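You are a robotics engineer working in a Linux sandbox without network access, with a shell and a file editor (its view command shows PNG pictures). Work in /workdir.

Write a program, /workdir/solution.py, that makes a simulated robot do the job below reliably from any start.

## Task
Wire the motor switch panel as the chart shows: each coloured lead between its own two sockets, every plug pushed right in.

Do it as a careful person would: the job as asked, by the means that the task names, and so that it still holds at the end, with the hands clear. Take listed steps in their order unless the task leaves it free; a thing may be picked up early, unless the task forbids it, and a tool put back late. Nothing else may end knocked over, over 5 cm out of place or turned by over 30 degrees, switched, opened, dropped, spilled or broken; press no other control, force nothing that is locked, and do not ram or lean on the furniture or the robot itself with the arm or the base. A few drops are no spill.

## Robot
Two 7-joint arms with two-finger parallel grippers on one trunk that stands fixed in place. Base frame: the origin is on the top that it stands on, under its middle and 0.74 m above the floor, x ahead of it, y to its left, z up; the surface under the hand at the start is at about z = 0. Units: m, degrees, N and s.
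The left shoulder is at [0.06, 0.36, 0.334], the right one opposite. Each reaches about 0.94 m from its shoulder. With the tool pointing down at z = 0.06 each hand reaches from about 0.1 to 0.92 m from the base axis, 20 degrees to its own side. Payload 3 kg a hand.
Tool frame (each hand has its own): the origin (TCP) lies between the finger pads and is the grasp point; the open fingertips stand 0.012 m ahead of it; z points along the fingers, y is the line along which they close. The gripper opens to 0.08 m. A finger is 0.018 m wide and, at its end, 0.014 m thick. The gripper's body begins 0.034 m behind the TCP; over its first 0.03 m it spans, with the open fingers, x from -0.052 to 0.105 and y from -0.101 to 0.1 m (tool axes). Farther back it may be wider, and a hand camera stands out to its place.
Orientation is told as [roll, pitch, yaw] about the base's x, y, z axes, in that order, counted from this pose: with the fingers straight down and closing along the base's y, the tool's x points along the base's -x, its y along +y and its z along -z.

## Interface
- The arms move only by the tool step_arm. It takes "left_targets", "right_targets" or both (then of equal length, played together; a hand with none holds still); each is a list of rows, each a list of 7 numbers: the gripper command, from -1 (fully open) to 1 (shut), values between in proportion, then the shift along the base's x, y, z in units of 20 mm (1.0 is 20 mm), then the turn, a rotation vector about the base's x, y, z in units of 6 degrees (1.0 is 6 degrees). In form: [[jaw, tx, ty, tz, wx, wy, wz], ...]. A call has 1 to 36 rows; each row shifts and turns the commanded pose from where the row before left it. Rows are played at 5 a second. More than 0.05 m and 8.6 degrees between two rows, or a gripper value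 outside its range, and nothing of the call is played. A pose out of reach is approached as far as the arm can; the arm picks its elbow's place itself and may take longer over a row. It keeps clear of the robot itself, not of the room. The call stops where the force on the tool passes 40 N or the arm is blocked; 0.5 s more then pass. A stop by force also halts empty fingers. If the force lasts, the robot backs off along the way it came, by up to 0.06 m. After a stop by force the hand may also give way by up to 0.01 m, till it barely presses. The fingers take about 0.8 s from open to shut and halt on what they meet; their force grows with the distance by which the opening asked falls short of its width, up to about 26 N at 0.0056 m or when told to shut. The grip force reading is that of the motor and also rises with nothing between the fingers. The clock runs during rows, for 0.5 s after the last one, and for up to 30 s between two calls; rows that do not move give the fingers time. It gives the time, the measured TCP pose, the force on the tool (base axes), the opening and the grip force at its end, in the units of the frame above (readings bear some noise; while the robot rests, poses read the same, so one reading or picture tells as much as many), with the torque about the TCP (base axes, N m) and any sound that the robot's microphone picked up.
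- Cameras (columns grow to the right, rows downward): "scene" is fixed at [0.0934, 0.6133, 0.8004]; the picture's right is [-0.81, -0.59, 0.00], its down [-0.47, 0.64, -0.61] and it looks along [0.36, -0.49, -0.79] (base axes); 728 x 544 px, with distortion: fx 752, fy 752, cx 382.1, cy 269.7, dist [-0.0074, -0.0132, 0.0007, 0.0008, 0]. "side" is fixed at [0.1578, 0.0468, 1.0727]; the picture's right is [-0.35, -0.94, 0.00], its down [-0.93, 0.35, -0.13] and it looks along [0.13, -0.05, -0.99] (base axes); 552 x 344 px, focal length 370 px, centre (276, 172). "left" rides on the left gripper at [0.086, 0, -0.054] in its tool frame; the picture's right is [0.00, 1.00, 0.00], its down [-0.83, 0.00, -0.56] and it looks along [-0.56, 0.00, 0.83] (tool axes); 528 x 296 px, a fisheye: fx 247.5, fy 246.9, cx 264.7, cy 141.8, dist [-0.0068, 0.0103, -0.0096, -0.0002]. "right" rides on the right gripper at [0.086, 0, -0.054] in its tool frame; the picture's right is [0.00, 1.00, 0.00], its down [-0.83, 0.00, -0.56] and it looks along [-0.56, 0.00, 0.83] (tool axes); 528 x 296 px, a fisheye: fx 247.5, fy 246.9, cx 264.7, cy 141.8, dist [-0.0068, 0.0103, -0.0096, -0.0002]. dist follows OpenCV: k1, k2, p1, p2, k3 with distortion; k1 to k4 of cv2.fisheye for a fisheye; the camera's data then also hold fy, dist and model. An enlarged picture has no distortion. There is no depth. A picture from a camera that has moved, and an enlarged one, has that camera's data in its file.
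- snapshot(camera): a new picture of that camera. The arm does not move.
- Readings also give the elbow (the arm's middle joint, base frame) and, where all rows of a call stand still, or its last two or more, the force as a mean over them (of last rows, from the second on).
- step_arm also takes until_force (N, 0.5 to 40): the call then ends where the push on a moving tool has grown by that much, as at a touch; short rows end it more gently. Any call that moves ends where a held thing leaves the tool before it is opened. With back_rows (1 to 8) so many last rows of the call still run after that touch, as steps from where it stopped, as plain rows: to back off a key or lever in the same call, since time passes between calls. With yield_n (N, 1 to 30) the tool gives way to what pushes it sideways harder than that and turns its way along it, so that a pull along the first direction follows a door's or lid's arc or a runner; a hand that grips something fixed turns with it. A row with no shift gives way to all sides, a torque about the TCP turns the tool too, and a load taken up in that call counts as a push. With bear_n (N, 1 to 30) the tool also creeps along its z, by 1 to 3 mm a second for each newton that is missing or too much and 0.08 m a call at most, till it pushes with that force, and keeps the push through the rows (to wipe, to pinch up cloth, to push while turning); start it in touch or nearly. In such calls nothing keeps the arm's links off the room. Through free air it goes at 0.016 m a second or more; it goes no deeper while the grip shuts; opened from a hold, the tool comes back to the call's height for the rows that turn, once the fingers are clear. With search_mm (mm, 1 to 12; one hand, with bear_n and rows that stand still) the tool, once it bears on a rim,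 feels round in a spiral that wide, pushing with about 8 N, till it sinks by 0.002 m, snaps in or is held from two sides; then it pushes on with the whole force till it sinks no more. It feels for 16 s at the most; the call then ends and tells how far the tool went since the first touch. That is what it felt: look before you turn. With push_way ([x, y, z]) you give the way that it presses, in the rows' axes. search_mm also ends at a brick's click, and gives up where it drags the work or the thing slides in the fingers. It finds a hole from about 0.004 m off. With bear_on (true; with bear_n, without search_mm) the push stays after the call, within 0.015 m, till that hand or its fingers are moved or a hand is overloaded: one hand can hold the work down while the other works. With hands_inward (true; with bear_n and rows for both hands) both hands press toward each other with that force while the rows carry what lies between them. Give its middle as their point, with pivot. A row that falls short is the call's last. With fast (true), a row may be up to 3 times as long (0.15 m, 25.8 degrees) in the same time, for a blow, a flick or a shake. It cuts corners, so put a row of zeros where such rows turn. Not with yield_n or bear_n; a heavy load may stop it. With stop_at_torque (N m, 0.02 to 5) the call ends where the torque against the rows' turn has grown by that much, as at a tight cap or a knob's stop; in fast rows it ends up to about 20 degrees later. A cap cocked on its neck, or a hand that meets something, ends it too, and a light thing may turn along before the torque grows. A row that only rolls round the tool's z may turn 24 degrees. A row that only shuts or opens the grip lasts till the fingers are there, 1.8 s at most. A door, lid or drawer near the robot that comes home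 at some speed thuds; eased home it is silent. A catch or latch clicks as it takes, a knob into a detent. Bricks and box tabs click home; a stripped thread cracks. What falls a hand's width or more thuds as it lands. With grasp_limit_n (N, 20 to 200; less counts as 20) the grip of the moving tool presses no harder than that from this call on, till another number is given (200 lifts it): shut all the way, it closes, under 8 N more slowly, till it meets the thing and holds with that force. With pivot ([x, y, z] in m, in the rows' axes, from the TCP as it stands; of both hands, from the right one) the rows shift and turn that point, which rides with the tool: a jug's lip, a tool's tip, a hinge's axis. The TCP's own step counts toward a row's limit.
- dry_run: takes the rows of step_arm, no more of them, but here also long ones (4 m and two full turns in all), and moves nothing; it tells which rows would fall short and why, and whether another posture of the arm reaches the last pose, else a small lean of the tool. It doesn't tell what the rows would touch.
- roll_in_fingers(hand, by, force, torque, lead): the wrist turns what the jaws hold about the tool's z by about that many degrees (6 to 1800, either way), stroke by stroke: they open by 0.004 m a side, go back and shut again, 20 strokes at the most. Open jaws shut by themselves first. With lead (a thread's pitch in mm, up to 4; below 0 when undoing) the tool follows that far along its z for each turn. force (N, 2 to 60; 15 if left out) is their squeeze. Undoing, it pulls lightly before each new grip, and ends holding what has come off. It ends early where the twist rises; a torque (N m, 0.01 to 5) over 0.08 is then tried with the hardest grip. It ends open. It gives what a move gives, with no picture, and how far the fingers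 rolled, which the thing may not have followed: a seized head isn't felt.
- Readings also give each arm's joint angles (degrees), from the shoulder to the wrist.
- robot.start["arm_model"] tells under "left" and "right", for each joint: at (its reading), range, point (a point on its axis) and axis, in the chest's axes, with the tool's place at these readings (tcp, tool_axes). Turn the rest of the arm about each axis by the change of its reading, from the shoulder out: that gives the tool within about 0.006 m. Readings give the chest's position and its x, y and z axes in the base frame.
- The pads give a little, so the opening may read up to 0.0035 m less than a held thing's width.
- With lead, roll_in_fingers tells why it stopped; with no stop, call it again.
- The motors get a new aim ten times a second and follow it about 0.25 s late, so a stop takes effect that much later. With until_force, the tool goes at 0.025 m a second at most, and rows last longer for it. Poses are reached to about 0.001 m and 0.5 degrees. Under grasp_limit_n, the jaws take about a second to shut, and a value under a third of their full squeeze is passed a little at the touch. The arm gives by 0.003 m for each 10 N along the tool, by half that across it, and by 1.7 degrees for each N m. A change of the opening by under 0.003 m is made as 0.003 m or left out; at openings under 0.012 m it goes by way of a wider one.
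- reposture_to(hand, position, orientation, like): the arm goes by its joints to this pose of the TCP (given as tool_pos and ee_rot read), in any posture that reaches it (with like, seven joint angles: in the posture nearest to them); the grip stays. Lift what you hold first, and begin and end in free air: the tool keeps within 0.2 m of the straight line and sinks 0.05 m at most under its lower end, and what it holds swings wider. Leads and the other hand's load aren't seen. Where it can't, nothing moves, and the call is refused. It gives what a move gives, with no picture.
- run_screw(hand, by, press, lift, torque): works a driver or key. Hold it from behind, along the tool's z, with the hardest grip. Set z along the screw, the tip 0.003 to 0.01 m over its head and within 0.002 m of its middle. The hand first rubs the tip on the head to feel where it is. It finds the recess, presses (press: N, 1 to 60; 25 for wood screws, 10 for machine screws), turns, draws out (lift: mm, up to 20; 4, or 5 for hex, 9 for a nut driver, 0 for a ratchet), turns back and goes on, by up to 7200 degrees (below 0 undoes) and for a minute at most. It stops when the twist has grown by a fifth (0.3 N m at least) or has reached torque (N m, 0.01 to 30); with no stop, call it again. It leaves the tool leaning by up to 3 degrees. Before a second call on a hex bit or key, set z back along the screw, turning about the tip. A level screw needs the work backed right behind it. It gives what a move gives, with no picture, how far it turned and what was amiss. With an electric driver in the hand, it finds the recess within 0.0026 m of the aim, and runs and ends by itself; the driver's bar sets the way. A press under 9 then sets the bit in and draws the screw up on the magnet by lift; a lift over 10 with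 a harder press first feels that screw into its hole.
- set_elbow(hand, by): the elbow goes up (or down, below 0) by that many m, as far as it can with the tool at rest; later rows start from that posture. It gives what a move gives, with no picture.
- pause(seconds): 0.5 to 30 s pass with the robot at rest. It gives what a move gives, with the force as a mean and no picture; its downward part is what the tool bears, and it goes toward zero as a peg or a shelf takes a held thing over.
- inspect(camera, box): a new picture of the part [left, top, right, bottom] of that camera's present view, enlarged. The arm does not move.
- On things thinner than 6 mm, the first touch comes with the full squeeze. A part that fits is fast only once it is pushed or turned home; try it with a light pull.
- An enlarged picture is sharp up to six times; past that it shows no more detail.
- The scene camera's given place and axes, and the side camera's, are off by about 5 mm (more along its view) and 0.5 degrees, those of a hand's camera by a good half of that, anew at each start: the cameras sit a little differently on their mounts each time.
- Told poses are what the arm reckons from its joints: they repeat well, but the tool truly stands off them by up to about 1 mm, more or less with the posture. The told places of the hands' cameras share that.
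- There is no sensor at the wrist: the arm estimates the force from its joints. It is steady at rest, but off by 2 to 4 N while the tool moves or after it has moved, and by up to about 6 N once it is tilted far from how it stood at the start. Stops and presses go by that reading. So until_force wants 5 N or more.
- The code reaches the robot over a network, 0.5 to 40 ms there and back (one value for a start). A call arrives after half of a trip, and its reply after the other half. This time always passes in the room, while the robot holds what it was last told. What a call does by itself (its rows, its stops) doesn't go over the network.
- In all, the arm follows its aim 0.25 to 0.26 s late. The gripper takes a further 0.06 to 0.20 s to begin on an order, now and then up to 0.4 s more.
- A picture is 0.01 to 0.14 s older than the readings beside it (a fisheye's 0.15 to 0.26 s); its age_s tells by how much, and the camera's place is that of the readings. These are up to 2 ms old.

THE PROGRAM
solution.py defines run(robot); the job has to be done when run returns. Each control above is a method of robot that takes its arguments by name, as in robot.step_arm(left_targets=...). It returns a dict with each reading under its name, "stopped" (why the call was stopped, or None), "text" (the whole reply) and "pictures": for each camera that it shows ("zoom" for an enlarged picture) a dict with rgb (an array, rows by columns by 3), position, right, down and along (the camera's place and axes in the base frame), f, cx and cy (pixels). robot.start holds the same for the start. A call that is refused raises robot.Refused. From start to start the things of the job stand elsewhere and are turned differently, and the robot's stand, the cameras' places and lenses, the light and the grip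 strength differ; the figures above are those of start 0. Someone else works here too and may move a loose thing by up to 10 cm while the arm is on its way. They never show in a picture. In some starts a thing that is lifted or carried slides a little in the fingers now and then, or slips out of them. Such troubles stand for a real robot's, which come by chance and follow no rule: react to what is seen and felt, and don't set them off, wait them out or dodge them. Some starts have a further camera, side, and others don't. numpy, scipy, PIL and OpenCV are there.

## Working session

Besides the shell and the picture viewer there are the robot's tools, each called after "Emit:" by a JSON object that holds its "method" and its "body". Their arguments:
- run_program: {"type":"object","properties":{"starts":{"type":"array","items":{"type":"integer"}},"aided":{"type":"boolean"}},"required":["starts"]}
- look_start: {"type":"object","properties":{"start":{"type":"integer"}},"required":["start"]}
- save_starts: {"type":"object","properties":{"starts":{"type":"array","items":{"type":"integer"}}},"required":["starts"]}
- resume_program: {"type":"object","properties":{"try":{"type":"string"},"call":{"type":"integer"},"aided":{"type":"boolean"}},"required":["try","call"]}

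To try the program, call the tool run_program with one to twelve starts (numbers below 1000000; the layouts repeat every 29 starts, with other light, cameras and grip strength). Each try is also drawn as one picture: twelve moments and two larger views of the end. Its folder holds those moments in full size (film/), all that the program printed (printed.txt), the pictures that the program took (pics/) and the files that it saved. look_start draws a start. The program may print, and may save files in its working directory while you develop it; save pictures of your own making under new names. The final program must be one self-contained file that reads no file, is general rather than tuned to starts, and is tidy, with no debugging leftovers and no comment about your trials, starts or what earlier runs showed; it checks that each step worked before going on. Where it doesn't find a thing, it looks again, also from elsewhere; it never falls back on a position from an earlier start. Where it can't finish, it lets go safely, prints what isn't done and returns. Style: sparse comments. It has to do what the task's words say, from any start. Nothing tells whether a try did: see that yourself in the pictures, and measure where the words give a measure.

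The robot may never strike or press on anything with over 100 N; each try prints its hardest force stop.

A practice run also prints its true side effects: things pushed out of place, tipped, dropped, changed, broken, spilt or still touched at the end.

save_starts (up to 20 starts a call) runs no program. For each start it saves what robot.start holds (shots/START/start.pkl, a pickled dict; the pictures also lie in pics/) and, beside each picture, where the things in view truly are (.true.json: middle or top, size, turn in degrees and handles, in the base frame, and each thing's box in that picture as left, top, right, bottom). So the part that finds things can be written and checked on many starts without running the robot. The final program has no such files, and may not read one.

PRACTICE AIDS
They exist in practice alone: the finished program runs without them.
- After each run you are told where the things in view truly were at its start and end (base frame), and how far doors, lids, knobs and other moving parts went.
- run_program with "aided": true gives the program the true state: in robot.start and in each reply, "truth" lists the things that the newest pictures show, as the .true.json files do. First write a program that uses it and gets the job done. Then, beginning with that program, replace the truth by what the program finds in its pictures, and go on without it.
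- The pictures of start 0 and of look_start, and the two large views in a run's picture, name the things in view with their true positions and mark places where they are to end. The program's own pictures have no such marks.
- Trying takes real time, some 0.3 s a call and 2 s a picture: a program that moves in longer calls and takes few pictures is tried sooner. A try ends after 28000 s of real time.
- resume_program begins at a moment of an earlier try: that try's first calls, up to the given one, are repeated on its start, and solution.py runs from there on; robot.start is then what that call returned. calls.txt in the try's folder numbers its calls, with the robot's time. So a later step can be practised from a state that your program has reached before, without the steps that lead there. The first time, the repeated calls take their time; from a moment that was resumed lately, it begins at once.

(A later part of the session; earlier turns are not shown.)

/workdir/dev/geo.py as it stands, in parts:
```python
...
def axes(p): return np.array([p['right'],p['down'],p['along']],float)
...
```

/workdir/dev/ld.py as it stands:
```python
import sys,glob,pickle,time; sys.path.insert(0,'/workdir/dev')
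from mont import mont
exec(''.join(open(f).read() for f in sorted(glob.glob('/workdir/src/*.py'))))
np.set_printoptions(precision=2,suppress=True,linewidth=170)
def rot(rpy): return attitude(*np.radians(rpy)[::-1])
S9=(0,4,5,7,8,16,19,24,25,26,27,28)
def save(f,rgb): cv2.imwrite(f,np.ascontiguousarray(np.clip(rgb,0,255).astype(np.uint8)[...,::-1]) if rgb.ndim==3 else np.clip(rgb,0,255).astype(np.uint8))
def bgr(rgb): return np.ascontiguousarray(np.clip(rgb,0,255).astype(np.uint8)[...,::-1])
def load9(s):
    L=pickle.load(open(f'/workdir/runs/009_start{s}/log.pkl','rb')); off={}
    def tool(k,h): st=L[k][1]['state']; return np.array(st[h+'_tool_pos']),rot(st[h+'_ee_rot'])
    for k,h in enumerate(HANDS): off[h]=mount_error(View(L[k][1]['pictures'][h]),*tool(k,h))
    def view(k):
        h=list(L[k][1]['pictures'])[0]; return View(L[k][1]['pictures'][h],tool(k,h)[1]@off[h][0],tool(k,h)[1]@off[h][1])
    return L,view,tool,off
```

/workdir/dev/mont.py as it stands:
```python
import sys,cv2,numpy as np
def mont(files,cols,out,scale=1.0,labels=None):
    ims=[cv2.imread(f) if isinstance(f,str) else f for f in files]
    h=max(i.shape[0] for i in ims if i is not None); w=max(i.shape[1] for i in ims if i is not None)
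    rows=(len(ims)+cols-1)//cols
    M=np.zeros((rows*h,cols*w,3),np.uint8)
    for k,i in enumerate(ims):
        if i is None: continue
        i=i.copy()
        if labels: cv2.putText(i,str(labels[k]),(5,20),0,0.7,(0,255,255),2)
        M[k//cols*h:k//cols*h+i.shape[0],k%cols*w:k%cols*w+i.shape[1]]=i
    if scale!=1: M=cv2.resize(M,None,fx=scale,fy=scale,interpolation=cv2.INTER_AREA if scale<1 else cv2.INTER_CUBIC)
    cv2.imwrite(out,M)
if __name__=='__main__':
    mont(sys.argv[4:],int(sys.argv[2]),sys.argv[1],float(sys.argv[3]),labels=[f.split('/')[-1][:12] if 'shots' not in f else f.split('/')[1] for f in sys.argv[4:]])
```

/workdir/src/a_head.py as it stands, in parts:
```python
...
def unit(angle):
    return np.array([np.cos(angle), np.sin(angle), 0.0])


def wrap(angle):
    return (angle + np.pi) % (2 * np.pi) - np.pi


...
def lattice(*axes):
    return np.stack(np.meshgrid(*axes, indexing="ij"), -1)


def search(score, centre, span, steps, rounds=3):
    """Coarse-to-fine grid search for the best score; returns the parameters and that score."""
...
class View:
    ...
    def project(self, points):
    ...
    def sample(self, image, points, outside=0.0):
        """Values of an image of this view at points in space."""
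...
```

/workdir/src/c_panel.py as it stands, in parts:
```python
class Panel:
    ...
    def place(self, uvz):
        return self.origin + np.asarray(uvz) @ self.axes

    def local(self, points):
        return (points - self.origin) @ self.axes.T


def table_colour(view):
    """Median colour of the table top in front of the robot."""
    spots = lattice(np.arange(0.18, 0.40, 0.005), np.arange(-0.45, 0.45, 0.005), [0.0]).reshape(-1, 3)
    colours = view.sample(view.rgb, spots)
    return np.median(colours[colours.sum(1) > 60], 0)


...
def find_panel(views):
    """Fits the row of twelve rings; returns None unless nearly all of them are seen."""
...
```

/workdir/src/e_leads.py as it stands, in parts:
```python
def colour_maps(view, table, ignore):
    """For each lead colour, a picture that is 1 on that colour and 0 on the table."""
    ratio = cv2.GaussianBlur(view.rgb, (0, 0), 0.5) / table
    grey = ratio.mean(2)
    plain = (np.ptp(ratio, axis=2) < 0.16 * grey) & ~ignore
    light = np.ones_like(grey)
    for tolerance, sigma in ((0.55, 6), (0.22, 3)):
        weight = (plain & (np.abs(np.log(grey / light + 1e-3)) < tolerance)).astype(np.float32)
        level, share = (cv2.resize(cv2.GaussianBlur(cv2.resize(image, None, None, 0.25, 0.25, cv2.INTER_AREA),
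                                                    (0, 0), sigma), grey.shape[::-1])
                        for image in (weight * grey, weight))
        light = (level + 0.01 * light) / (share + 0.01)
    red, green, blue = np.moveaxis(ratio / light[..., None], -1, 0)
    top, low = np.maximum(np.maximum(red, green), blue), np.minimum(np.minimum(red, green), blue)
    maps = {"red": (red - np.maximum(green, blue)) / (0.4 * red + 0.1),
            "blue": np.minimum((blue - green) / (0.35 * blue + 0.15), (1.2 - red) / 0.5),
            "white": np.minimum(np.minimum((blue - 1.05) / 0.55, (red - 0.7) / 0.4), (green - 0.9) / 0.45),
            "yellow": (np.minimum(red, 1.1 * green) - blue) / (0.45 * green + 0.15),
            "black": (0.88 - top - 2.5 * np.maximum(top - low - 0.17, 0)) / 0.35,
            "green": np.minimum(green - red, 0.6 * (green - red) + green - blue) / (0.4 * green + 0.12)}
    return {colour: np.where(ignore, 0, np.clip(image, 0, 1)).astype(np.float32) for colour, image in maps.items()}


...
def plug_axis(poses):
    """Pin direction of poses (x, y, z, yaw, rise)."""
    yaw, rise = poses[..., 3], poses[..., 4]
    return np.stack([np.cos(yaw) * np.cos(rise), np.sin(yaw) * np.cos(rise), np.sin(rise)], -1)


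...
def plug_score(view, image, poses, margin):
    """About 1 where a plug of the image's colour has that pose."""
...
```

View /workdir/tmp/a.png

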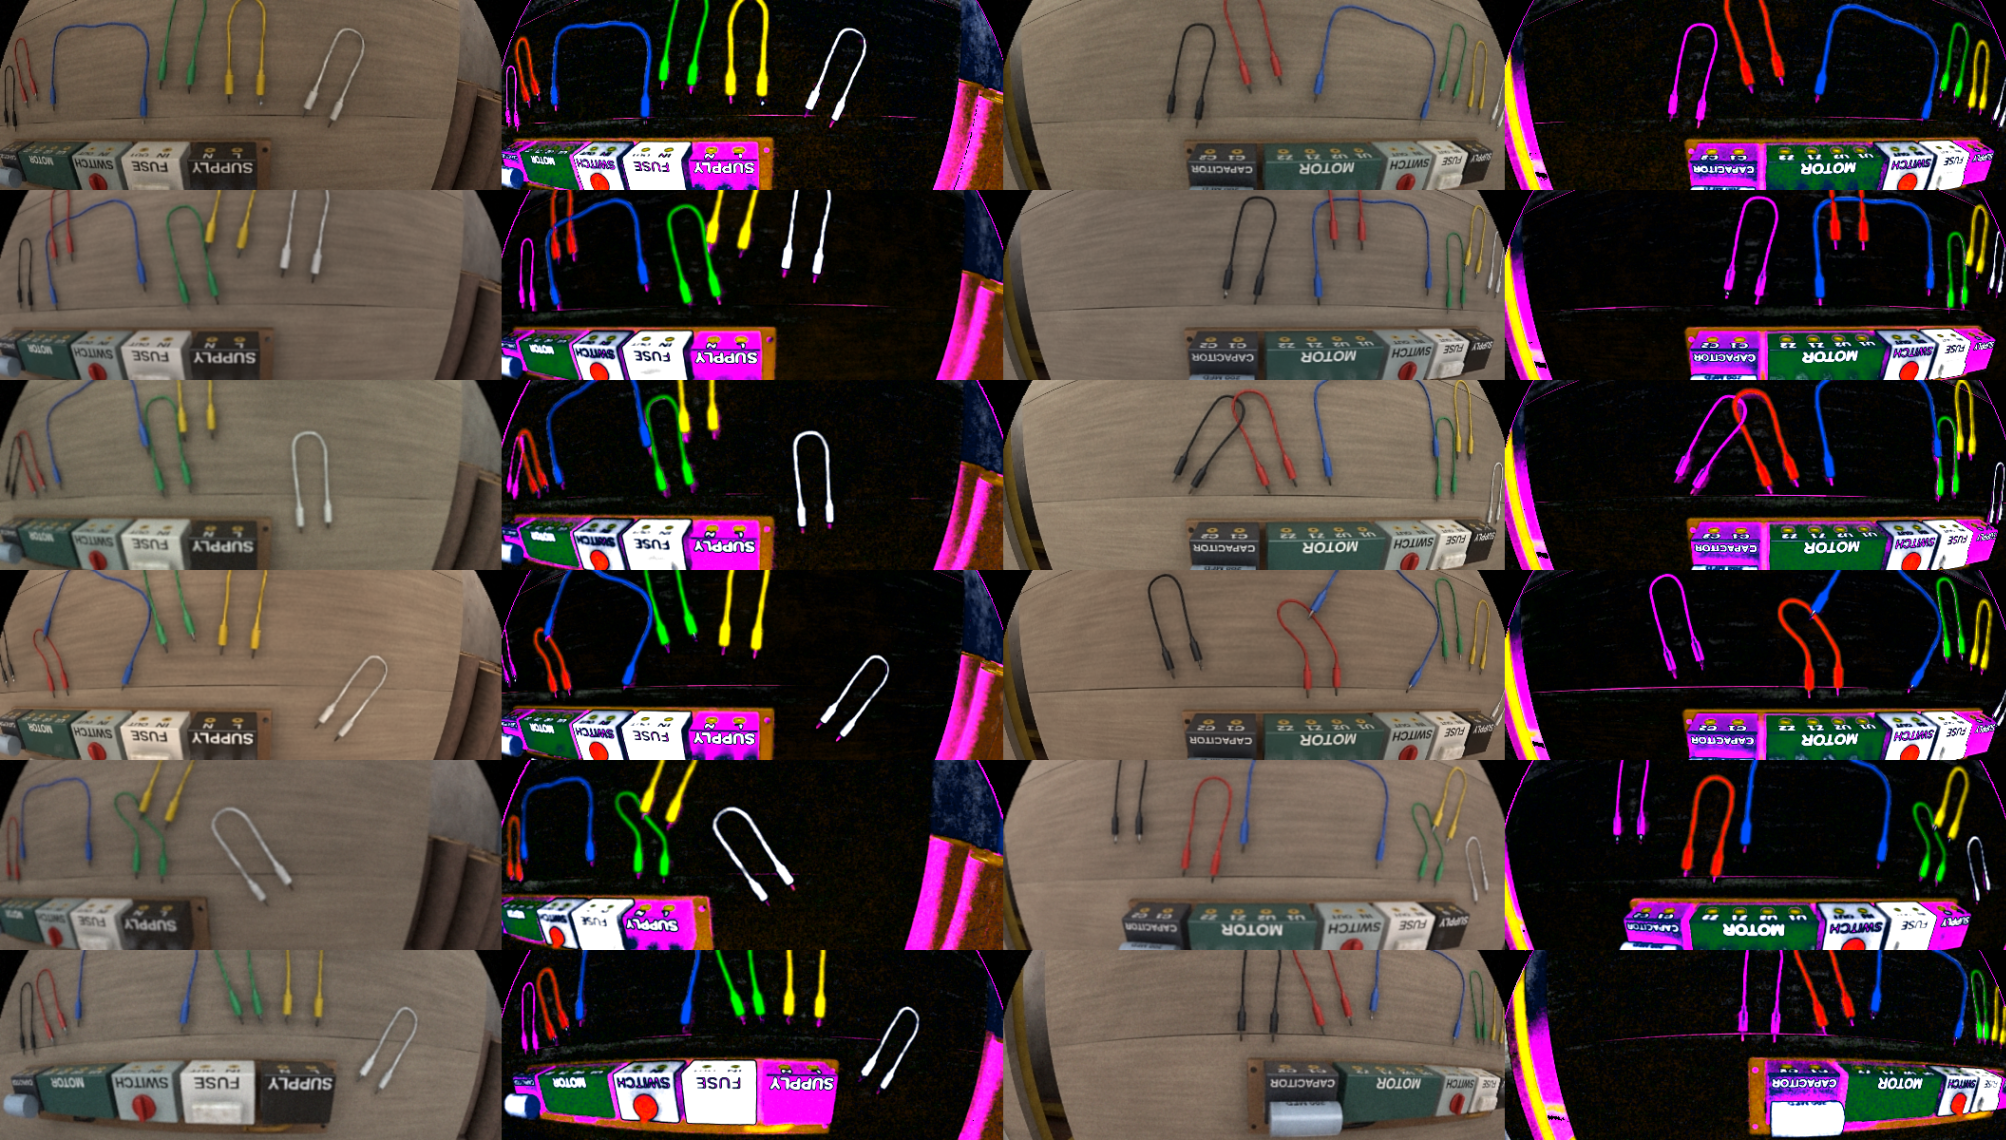

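```bash
cd /workdir; cat > tmp/t.py <<'E'
exec(open('dev/ld.py').read())
ims=[]
for s in (0,25,26,27):
    L,view,tool,off=load9(s)
    P=find_panel([view(2),view(3)]); print(s,P.origin*1000,np.degrees(P.yaw))
    g=P.place(lattice(np.arange(0.35,-0.35,-0.002),np.arange(0.95,-0.95,-0.002),[0])[:,:,0])
    a,b=view(0),view(1)
    im=bgr(np.where((g[...,1]>0)[...,None],a.sample(a.rgb,g),b.sample(b.rgb,g)))
    for v in np.arange(-9,10): x=int((0.95-v/10)/0.002); cv2.line(im,(x,0),(x,350),(0,255,255),1); cv2.putText(im,str(v),(x+2,12),0,0.4,(0,255,255))
    for u in np.arange(-3,4): y=int((0.35-u/10)/0.002); cv2.line(im,(0,y),(950,y),(0,255,255),1); cv2.putText(im,str(u),(2,y-2),0,0.4,(0,255,255))
    ims.append(im)
mont(ims,2,'tmp/a.png',1)
E
python3 tmp/t.py
```

```text
0 [428.94 -40.33   0.  ] 0.12501196521019362
25 [ 428.44 -141.19    0.  ] -0.24968641933068972
26 [428.86 108.54   0.  ] 0.2751306343300424
27 [378.65  58.52   0.  ] 0.17458962739009737
```

View /workdir/tmp/a.png

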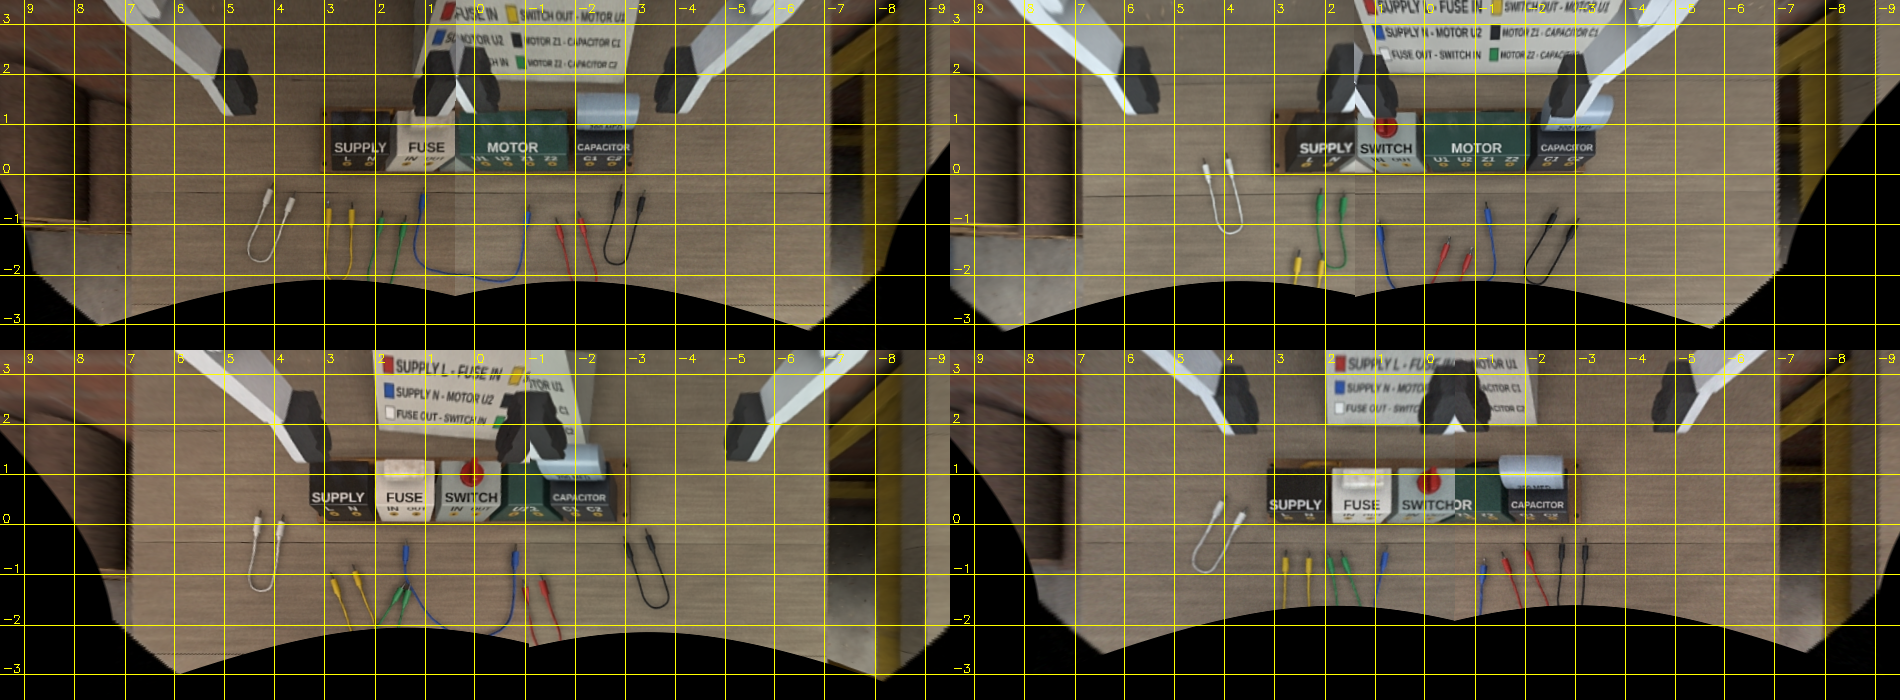

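```bash
cd /workdir; ls runs/005_start0 runs/005_start0/film runs/008_start0/pics | head -60; cat runs/005_start0/calls.txt | tail -5; cat dev/e3.py | head -40
```

```text
runs/005_start0:
calls.txt
film
film.png
log.pkl
pics
printed.txt
solution.py

runs/005_start0/film:
00_0s.png
01_7s.png
02_12s.png
03_12s.png
04_18s.png
05_26s.png
06_32s.png
07_37s.png
08_44s.png
09_44s.png
10_50s.png
11_54s.png

runs/008_start0/pics:
000_left.json
000_left.png
000_right.json
000_right.png
000_scene.json
000_scene.png
000_side.json
000_side.png
013_left.json
013_left.png
014_right.json
014_right.png
016_left.json
016_left.png
017_right.json
017_right.png
019_left.json
019_left.png
020_right.json
020_right.png
025_left.json
025_left.png
026_right.json
026_right.png
028_left.json
028_left.png
029_right.json
029_right.png
032_left.json
032_left.png
033_right.json
033_right.png
038_left.json
038_left.png
039_right.json
039_right.png
66 50.7 s step_arm
67 51.8 s step_arm
68 53.1 s step_arm
69 53.1 s inspect
70 53.8 s step_arm
def run(robot):
    b=B(robot); b.jaw['right']=1
    b.last=robot.pause(seconds=0.5)
    def tr():
        r=b.zoom('right',[220,208,308,296]); print('   ',[(t['centre'],t['yaw'],t['tilt']) for t in r['truth'] if 'red plug' in t['name']])
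    for dz in (0.0,0.002,0.004,0.006,0.008,0.010,0.012):
        print('dz',dz)
        b.step('right',b.rows('right',[0.400,0.1188,0.053+dz],rot([0,0,0]))+[[1,0,0,0,0,0,0]]*2)
        r=b.go('right',[0.43,0.1188,0.053+dz],[0,0,0],step=0.002,until_force=6)
        print(r['text'].split('\n')[0][:100], [l for l in r['text'].split('\n') if 'sound' in l])
        tr()
        if r['right_tool_pos'][0]>0.415:
            for F in (10,15,20,25):
                r=b.go('right',np.array(b.last['right_tool_pos'])+[0.012,0,0],[0,0,0],step=0.001,until_force=F); print(r['text']); tr()
            break
        p=b.pose('right')[0]; b.go('right',[0.40,p[1],p[2]],[0,0,0])
    b.save()
```

View /workdir/runs/005_start0/film/11_54s.png

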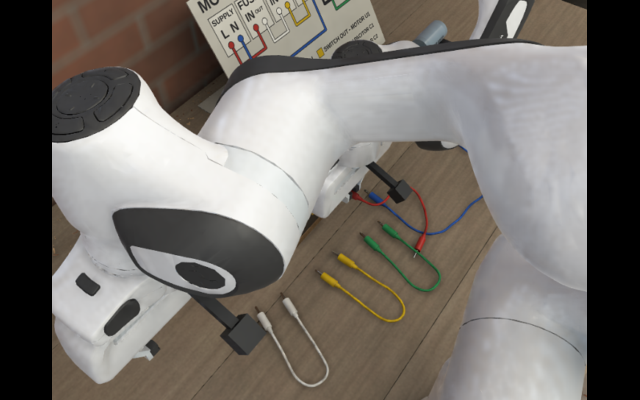

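```bash
cd /workdir; python3 - <<'E'
s=open('src/e_leads.py').read()
s=s.replace('''"yellow": (np.minimum(red, 1.1 * green) - blue) / (0.45 * green + 0.15),''','''"yellow": (np.minimum(red, 2.2 * green - 1.1 * red) - blue) / (0.45 * green + 0.15),''')
s=s.replace('''    """For each lead colour, a picture that is 1 on that colour and 0 on the table."""''','''    """For each lead colour, and for the bare table, a picture that is 1 on it and 0 elsewhere."""''')
s=s.replace('''/ (0.4 * green + 0.12)}
''','''/ (0.4 * green + 0.12),
            "bare": 1.0 * ((top - low < 0.2) & (low > 0.6) & (top < 1.3))}
''')
open('src/e_leads.py','w').write(s)
E
cat > src/f_survey.py <<'E'
def box(xs, ys, zs):
    return lattice(*[np.linspace(a, b, 7) for a, b in (xs, ys, zs)]).reshape(-1, 3)


def shadow(view, solids):
    """Mask of the picture's parts that these clouds of points cover."""
    mask = np.zeros(view.rgb.shape[:2], np.uint8)
    for points in solids:
        points = points[(points - view.origin) @ view.axes[2] > 0.005]
        if len(points):
            cv2.fillConvexPoly(mask, cv2.convexHull(view.project(points).round().astype(np.int32)), 1)
    return mask > 0


class Survey:
    """What lies on the table, on a grid in the panel's frame."""
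    STEP = 0.002
    US, VS = np.arange(-0.33, 0.2, STEP), np.arange(-0.68, 0.68, STEP)

    def __init__(self, panel, views, hidden):
        """hidden lists solids that are not to be taken for leads."""
        self.panel, self.views, self.maps = panel, views, []
        self.grid = lattice(self.US, self.VS, [0.004])[:, :, 0]
        spots, ranges = panel.place(self.grid), []
        for view in views:
            unlit = ndimage.binary_opening(view.rgb.max(2) < 14, iterations=2)
            ignore = shadow(view, hidden) | ndimage.binary_dilation(unlit, iterations=5)
            self.maps.append(colour_maps(view, table_colour(view), ignore))
            seen = view.sample(1 - ignore.astype(np.float32), spots) > 0.5
            ranges.append(np.linalg.norm(spots - view.origin, axis=-1) + 10 * ~seen)
        self.source = np.argmin(ranges, 0)
        self.ink = {name: np.choose(self.source, [view.sample(maps[name], spots)
                                                  for view, maps in zip(views, self.maps)])
                    for name in self.maps[0]}
        self.bare = self.ink.pop("bare")
        self.on_table = cv2.blur(self.bare, (27, 27)) > 0.3

    def at(self, layer, points):
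        cells = (self.panel.local(points)[..., :2] - [self.US[0], self.VS[0]]) / self.STEP
        return ndimage.map_coordinates(layer, np.moveaxis(cells, -1, 0), order=1)

    def zone(self, us, vs):
        u, v = self.grid[..., 0], self.grid[..., 1]
        return (u > min(us)) & (u < max(us)) & (v > min(vs)) & (v < max(vs))

    def lead(self, colour):
        """Mask of a lead, without specks and thin dark seams of the table."""
        mask = (self.ink[colour] > 0.5) & self.on_table
        labels, count = ndimage.label(mask, np.ones((3, 3)))
        body = cv2.blur(self.ink[colour], (3, 3)) > 0.55
        return np.r_[False, ndimage.sum(body, labels, np.arange(count) + 1) >= 12][labels]

    def plugs(self, colour, count):
        """Poses (x, y, z, yaw, rise) of up to that many plugs, the clearest first."""
        thick = cv2.GaussianBlur(self.ink[colour], (0, 0), 2.2) * self.on_table
        found = []
        for _ in range(count + 4):
            cell = np.unravel_index(thick.argmax(), thick.shape)
            if thick[cell] < 0.45:
                break
            view, image = self.views[self.source[cell]], self.maps[self.source[cell]][colour]
            x, y, _ = spot = self.panel.place(self.grid[cell])
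            margin = max(0.0013, 1.5 * np.linalg.norm(spot - view.origin) / view.focal[0])

            def fit(poses):
                return plug_score(view, image, poses, margin)

            pose, _ = search(fit, [x, y, BARREL, 0, 0], [0.012, 0.012, 0, np.pi, 0], [9, 9, 1, 29, 1], rounds=1)
            pose, score = search(fit, pose, [0.004, 0.004, 0, 0.2, 0], [9, 9, 1, 9, 1], rounds=2)
            found.append((score, pose))
            thick[np.linalg.norm(self.grid - self.grid[cell], axis=-1) < 0.013] = 0
        plugs = []
        for score, pose in sorted(found, key=lambda item: -item[0]):
            middle = pose[:3] - 0.004 * plug_axis(pose)
            if score > 0.5 and all(np.linalg.norm(middle - p[:3] + 0.004 * plug_axis(p)) > 0.0115 for p in plugs):
                plugs.append(pose)
                DEBUG.append(score)
        return plugs[:count]

    def cover(self, upper, lower):
        """How clearly one lead lies across another: it interrupts the other's colour."""
        below, spanned = self.ink[lower], 0.0
        for angle in np.linspace(0, np.pi, 8, endpoint=False):
            shift = 3 * unit(angle)[:2]
            ends = [cv2.warpAffine(below, np.c_[np.eye(2), side * shift], below.shape[::-1]) for side in (-1, 1)]
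            spanned = np.maximum(spanned, np.minimum(*ends))
        return float((np.maximum(spanned - below - 0.2, 0) * self.ink[upper] * self.lead(upper)).sum())


def fixed_solids(panel, filled):
    """The panel and the plugs in it, as clouds of points."""
    solids = [box((-0.012, PANEL_DEPTH), (v, v + PANEL_HALF / 3), (0, 0.014))
              for v in np.linspace(-PANEL_HALF, PANEL_HALF, 6, endpoint=False)]
    solids += [box((-0.002, PANEL_DEPTH), (v, v + 0.1), (0, 0.085)) for v in np.arange(-0.3, 0.25, 0.1)]
    solids += [box((0.02, PANEL_DEPTH), (v, v + 0.1), (0.08, 0.13)) for v in np.arange(-0.3, 0.25, 0.1)]
    solids += [box((-0.032, 0), (v - 0.009, v + 0.009), (0.041, 0.059)) for v in SOCKETS[list(filled)]]
    return [panel.place(points) for points in solids]


def finger_solids(position, axes, opening):
    inner = opening / 2 - 0.002
    parts = [box((-0.011, 0.011), (side * inner, side * (inner + reach)), zs)
             for side in (-1, 1) for reach, zs in ((0.018, (-0.008, 0.012)), (0.031, (-0.035, -0.006)))]
    parts += [box((-0.02, 0.02), (y, y + 0.05), (-0.04, -0.03)) for y in (-0.1, -0.05, 0.0, 0.05)]
    return [position + points @ axes.T for points in parts]


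E
sed -i 's/^exec(.*/DEBUG=[]\n&/' dev/ld.py
cat > tmp/t.py <<'E'
exec(open('dev/ld.py').read())
PAL=dict(red=(255,0,0),blue=(0,80,255),white=(255,255,255),yellow=(255,255,0),black=(255,0,255),green=(0,255,0))
ims=[];E=[]
for s in S9:
    L,view,tool,off=load9(s)
    P=find_panel([view(2),view(3)])
    t0=time.time()
    S=Survey(P,[view(0),view(1)],fixed_solids(P,[])+finger_solids(*tool(0,'left'),0.08)+finger_solids(*tool(1,'right'),0.08)); t1=time.time()
    T=[t for k in (0,1,2,3) for t in L[k][1]['truth'] if 'plug' in t['name']]
    o=sum(S.lead(c)[...,None]*np.array(PAL[c]) for c in PAL)+40*S.bare[...,None]
    o=bgr(o[::-1,::-1]); line=[]
    for c in COLOURS:
        DEBUG.clear(); pl=S.plugs(c,2); line.append(c+' '+' '.join(f'{d:.2f}' for d in DEBUG))
        for p in pl:
            a,b=[(P.local(p[:3]+k*plug_axis(p))[:2]-[S.US[-1],S.VS[-1]])/-S.STEP for k in (0.01,0.04)]
            cv2.line(o,(int(a[1]),int(a[0])),(int(b[1]),int(b[0])),(255,255,0),1)
            tt=[t for t in T if c in t['name']]
            if tt:
                t=min(tt,key=lambda t:np.linalg.norm(t['centre']-p[:3])); e=(p[:3]-t['centre'])*1000; ey=np.degrees(wrap(p[3]-np.radians(t['yaw']+90)))
                if np.abs(e).max()>3.5 or abs(ey)>5: line.append(f'[ERR {e} {ey:.0f}]')
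                else: E.append([*e[:2],ey,p[1]-(0.24 if p[1]>0 else -0.24)])
    t2=time.time()
    cov={(a,b):S.cover(a,b) for a in COLOURS for b in COLOURS if a!=b}
    print(s,*line,{k:round(v,1) for k,v in cov.items() if v>0.05},round(t1-t0,1),round(t2-t1,1),round(time.time()-t2,1)); ims.append(o)
E=np.array(E); print(E.mean(0),E.std(0),np.polyfit(E[:,3],E[:,1],1))
mont(ims,3,'tmp/a.png',1,S9)
E
python3 tmp/t.py
```

```text
0 red 0.88 0.87 0.61 blue 0.86 0.86 white 1.00 0.99 yellow 0.81 0.78 0.59 black 0.87 0.81 [ERR [-0.42 -1.4   0.  ] -7] [ERR [-0.33 -2.1   0.  ] -7] green 0.88 0.88 {} 0.3 1.2 0.6
4 red 0.90 0.87 0.59 blue 0.86 0.83 white 0.98 0.98 yellow 0.81 0.80 0.58 0.57 black 0.85 0.64 0.64 [ERR [-17.96   4.15   0.  ] 172] green 0.86 0.86 {('red', 'blue'): 1.5, ('blue', 'red'): 0.4} 0.2 1.1 0.4
5 red 0.86 0.85 0.59 blue 0.88 0.84 white 1.00 0.99 yellow 0.84 0.79 0.59 0.58 black 0.71 0.63 [ERR [-1.67 -3.39  0.  ] -6] [ERR [-0.52 -3.42  0.  ] -7] green 0.88 0.87 0.67 {('green', 'blue'): 0.9} 0.2 1.2 0.7
7 red 0.91 0.84 0.54 blue 0.85 0.85 0.65 white 0.99 0.98 yellow 0.81 0.81 0.60 black 0.80 0.69 0.65 [ERR [-0.26 -3.4   0.  ] -7] green 0.86 0.85 {('red', 'black'): 1.1, ('blue', 'red'): 0.2, ('blue', 'black'): 0.5} 0.3 1.2 0.5
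8 red 0.90 0.89 blue 0.86 0.83 0.61 white 0.99 0.98 yellow 0.80 0.76 0.57 black 0.79 0.74 0.61 [ERR [0.07 0.13 0.  ] -5] green 0.82 0.79 0.58 {('red', 'black'): 4.4, ('yellow', 'black'): 0.1, ('black', 'red'): 1.0, ('green', 'black'): 0.1} 0.3 1.2 0.6
16 red 0.85 0.85 blue 0.84 0.83 0.58 white 0.99 0.99 0.60 yellow 0.77 0.76 0.58 black 0.60 0.59 [ERR [-0.79 -0.42  0.  ] -7] green 0.87 0.81 {('blue', 'black'): 0.1, ('white', 'black'): 0.1, ('yellow', 'black'): 0.1, ('green', 'blue'): 0.7, ('green', 'black'): 0.4} 0.2 1.2 0.4
19 red 0.91 0.90 blue 0.87 0.85 white 0.99 0.99 yellow 0.79 0.78 0.59 0.59 [ERR [0.47 0.4  0.  ] 5] black 0.71 0.62 [ERR [-2.18  0.39  0.  ] 7] green 0.87 0.87 {} 0.3 1.2 0.4
24 red 0.86 0.83 0.61 blue 0.82 0.80 white 0.98 0.96 yellow 0.79 0.77 black 0.90 0.82 green 0.83 0.83 0.61 {} 0.2 1.2 0.4
25 red 0.90 0.89 0.51 blue 0.86 0.85 white 0.99 0.99 0.54 yellow 0.84 0.81 0.65 0.63 [ERR [-0.97 -4.04  0.  ] -1] black 0.79 0.76 [ERR [-2.33 -0.16  0.  ] -5] [ERR [-1.49 -1.71  0.  ] -6] green 0.86 0.85 {('blue', 'red'): 0.2, ('blue', 'black'): 0.1, ('white', 'black'): 0.1, ('yellow', 'black'): 0.2, ('green', 'black'): 0.2} 0.2 1.2 0.5
26 red 0.90 0.83 0.58 blue 0.87 0.85 white 0.98 0.94 yellow 0.82 0.81 black 0.82 0.79 [ERR [ 0.   -2.01  0.  ] -5] [ERR [-0.46 -0.94  0.  ] -5] green 0.86 0.83 {('white', 'black'): 0.3, ('yellow', 'green'): 0.1, ('black', 'green'): 4.5, ('green', 'black'): 1.1} 0.3 1.3 0.4
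27 red 0.90 0.89 blue 0.82 0.81 0.59 white 0.97 0.96 yellow 0.81 0.80 0.57 black 0.70 0.70 0.60 0.58 [ERR [ 0.82 -2.62  0.  ] -5] green 0.83 0.83 0.59 {} 0.2 1.3 0.4
28 red 0.86 0.84 0.61 blue 0.85 0.84 white 0.99 0.99 yellow 0.79 0.79 0.61 black 0.80 0.76 [ERR [-0.16 -2.34  0.  ] -7] [ERR [ 0.63 -1.77  0.  ] -7] green 0.87 0.84 {('red', 'black'): 0.1, ('yellow', 'black'): 0.1} 0.2 1.2 0.4
[-0.02 -0.59 -0.33 -0.02] [1.1  1.13 1.82 0.12] [ 0.36 -0.58]
```

View /workdir/tmp/a.png

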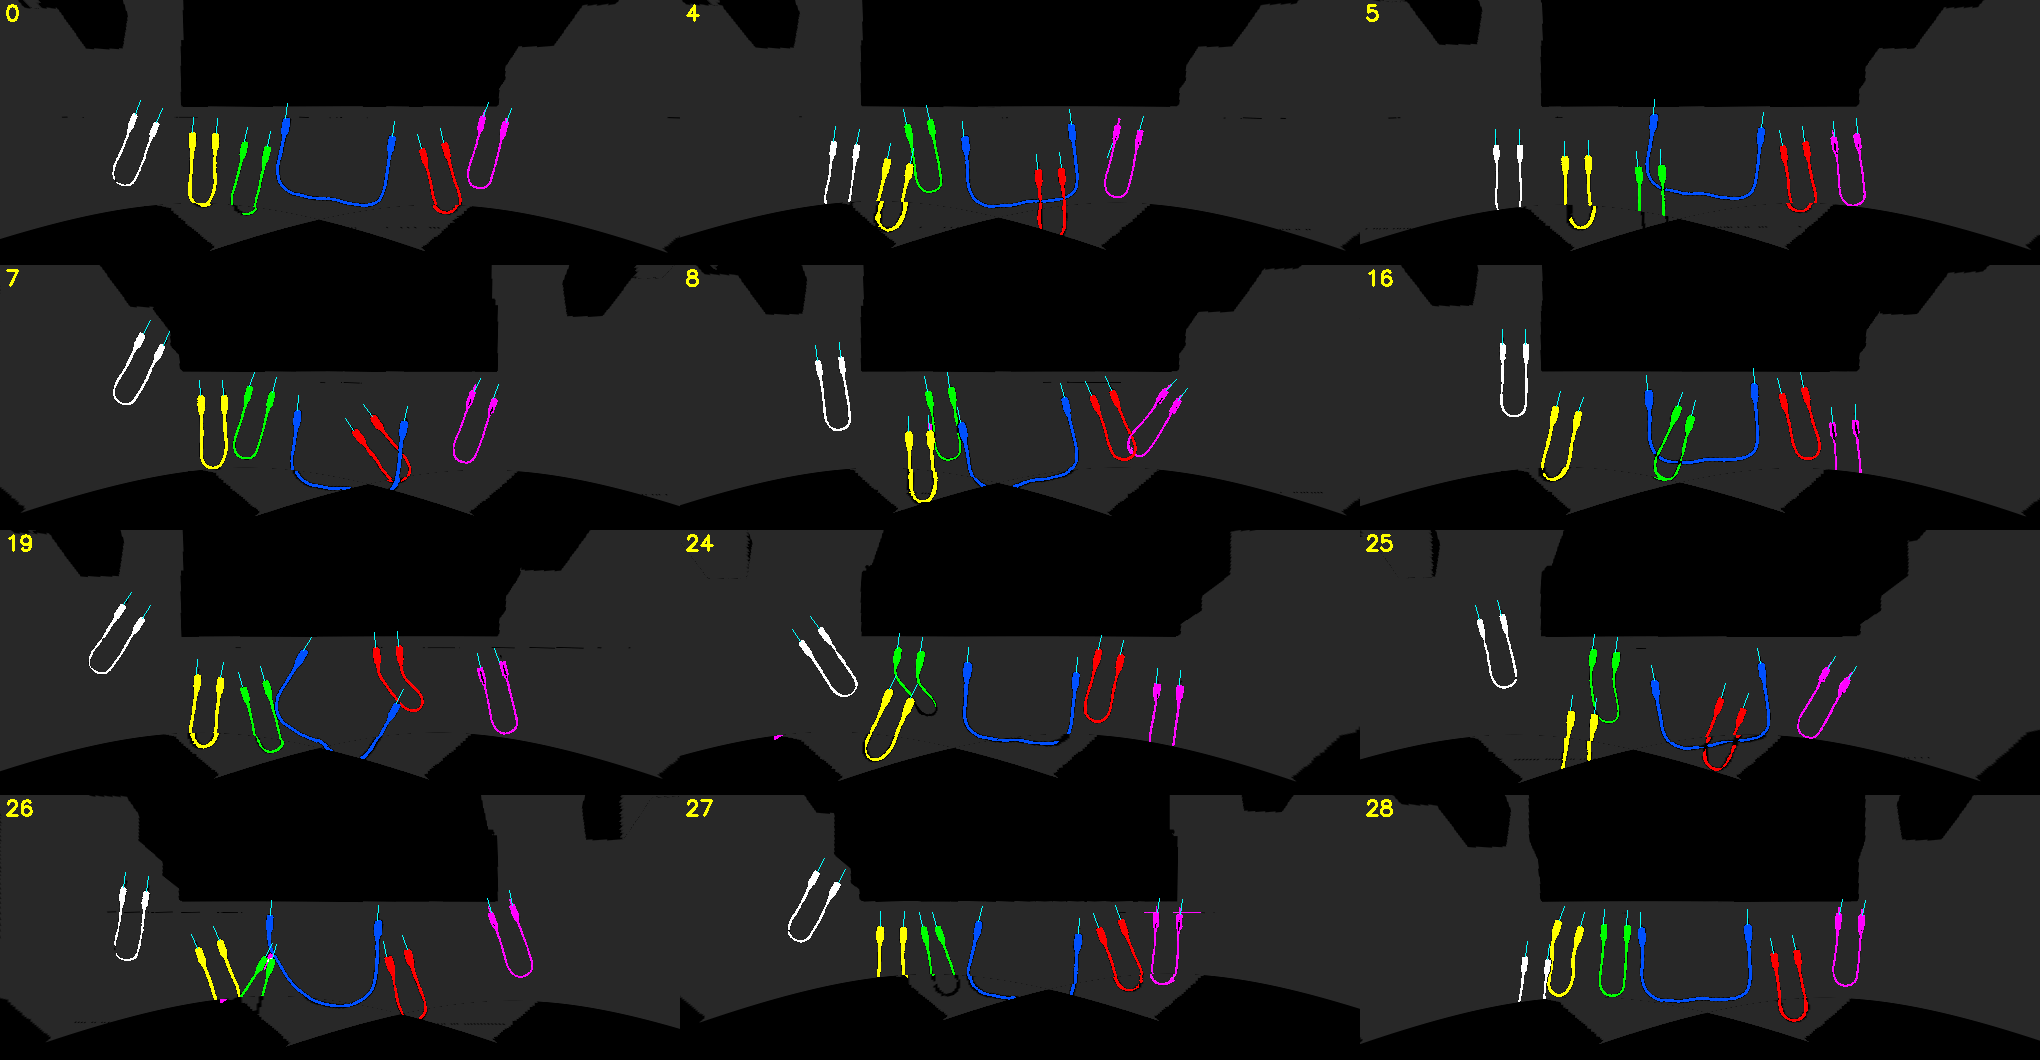

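```bash
cd /workdir; cat > tmp/t.py <<'E'
exec(open('dev/ld.py').read())
ims=[]
for s in (0,4,5,16,19,27):
    L,view,tool,off=load9(s)
    for k in (1,6):
        v=view(k); T=table_colour(v)
        t=[t for t in L[1][1]['truth'] if t['name']=='black plug'][0]
        c=np.array(t['centre']); a=unit(np.radians(t['yaw']+90)); n=np.cross(UP,a)
        g=lattice(np.arange(-60,61)*2.5e-4,np.arange(-160,141)*2.5e-4)
        im=v.sample(v.rgb,c+g[...,:1]*n+g[...,1:]*a); ims.append(bgr(im*1.6))
        r=im[::8,110:170].mean(1)/T
        if im.min()>0: print(s,k,'\n',r.T)
mont(ims,4,'tmp/a.png',1.3)
E
python3 tmp/t.py
```

```text
0 1 
 [[0.93 0.9  0.86 0.84 0.72 0.37 0.35 0.37 0.31 0.23 0.38 0.68 0.77 0.79 0.8  0.81]
 [0.92 0.89 0.86 0.84 0.74 0.4  0.4  0.42 0.36 0.25 0.38 0.69 0.77 0.78 0.79 0.81]
 [0.92 0.88 0.85 0.85 0.77 0.43 0.46 0.51 0.43 0.27 0.39 0.72 0.78 0.78 0.79 0.8 ]]
0 6 
 [[0.91 0.89 0.88 0.87 0.78 0.33 0.28 0.29 0.24 0.19 0.16 0.22 0.41 0.47 0.53 0.64]
 [0.91 0.9  0.87 0.86 0.8  0.35 0.31 0.34 0.29 0.22 0.17 0.23 0.42 0.47 0.53 0.64]
 [0.9  0.88 0.86 0.84 0.81 0.38 0.38 0.41 0.35 0.28 0.2  0.23 0.42 0.47 0.51 0.64]]
4 1 
 [[0.91 0.89 0.88 0.86 0.59 0.29 0.38 0.4  0.32 0.28 0.55 0.81 0.84 0.87 0.88 0.91]
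 [0.91 0.89 0.88 0.87 0.61 0.31 0.44 0.45 0.37 0.3  0.56 0.82 0.84 0.86 0.88 0.9 ]
 [0.92 0.9  0.89 0.89 0.64 0.36 0.53 0.55 0.46 0.35 0.59 0.83 0.85 0.87 0.89 0.91]]
4 6 
 [[0.89 0.87 0.84 0.8  0.76 0.26 0.27 0.29 0.27 0.24 0.27 0.63 0.67 0.72 0.77 0.81]
 [0.9  0.87 0.84 0.81 0.76 0.27 0.3  0.32 0.3  0.26 0.28 0.64 0.67 0.71 0.77 0.81]
 [0.89 0.87 0.84 0.8  0.78 0.29 0.37 0.39 0.37 0.32 0.29 0.65 0.67 0.71 0.77 0.81]]
5 1 
 [[0.87 0.85 0.83 0.72 0.4  0.34 0.42 0.44 0.34 0.36 0.64 0.77 0.79 0.81 0.83 0.86]
 [0.87 0.85 0.84 0.74 0.41 0.37 0.48 0.5  0.38 0.38 0.65 0.77 0.79 0.82 0.84 0.87]
 [0.87 0.86 0.85 0.76 0.45 0.45 0.59 0.61 0.45 0.41 0.67 0.79 0.8  0.82 0.84 0.87]]
5 6 
 [[0.91 0.88 0.85 0.77 0.34 0.3  0.33 0.34 0.3  0.23 0.19 0.4  0.58 0.64 0.71 0.79]
 [0.91 0.88 0.86 0.79 0.35 0.34 0.37 0.38 0.33 0.26 0.2  0.41 0.59 0.64 0.71 0.79]
 [0.9  0.87 0.85 0.8  0.38 0.4  0.45 0.45 0.39 0.3  0.22 0.42 0.59 0.63 0.71 0.79]]
16 1 
 [[0.94 0.92 0.88 0.85 0.81 0.64 0.38 0.41 0.51 0.48 0.35 0.48 0.75 0.84 0.85 0.87]
 [0.95 0.93 0.89 0.86 0.82 0.65 0.4  0.47 0.58 0.54 0.38 0.49 0.77 0.85 0.85 0.88]
 [0.95 0.93 0.89 0.87 0.85 0.69 0.43 0.56 0.71 0.65 0.43 0.51 0.79 0.86 0.85 0.88]]
16 6 
 [[1.01 1.   0.99 0.95 0.82 0.37 0.36 0.41 0.41 0.33 0.23 0.21 0.54 0.68 0.75 0.86]
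 [1.01 1.   0.99 0.95 0.83 0.38 0.41 0.46 0.47 0.37 0.24 0.2  0.54 0.68 0.75 0.85]
 [1.   0.99 0.99 0.96 0.86 0.42 0.5  0.56 0.57 0.44 0.29 0.21 0.55 0.68 0.75 0.85]]
19 1 
 [[0.89 0.86 0.85 0.84 0.58 0.28 0.37 0.46 0.46 0.28 0.46 0.78 0.82 0.85 0.88 0.9 ]
 [0.89 0.85 0.85 0.85 0.59 0.29 0.42 0.53 0.53 0.31 0.47 0.8  0.83 0.85 0.88 0.9 ]
 [0.89 0.86 0.86 0.87 0.62 0.33 0.5  0.64 0.64 0.35 0.49 0.83 0.84 0.85 0.88 0.9 ]]
19 6 
 [[0.91 0.89 0.88 0.82 0.32 0.32 0.37 0.4  0.38 0.3  0.23 0.2  0.49 0.6  0.67 0.76]
 [0.91 0.89 0.88 0.84 0.32 0.36 0.42 0.46 0.44 0.33 0.26 0.2  0.5  0.61 0.68 0.76]
 [0.91 0.89 0.88 0.88 0.34 0.42 0.5  0.55 0.52 0.39 0.3  0.21 0.52 0.61 0.67 0.76]]
27 1 
 [[0.83 0.81 0.78 0.78 0.55 0.29 0.36 0.41 0.37 0.32 0.59 0.78 0.81 0.83 0.86 0.88]
 [0.82 0.81 0.79 0.78 0.56 0.3  0.41 0.48 0.41 0.34 0.61 0.79 0.81 0.83 0.86 0.88]
 [0.82 0.82 0.8  0.8  0.59 0.35 0.5  0.57 0.48 0.37 0.64 0.8  0.81 0.84 0.87 0.88]]
27 6 
 [[0.9  0.86 0.82 0.77 0.7  0.24 0.29 0.31 0.31 0.27 0.36 0.7  0.75 0.8  0.87 0.91]
 [0.9  0.86 0.83 0.77 0.71 0.26 0.33 0.35 0.34 0.31 0.37 0.71 0.75 0.8  0.88 0.91]
 [0.9  0.86 0.83 0.77 0.74 0.29 0.39 0.43 0.42 0.38 0.4  0.72 0.76 0.81 0.88 0.92]]
```

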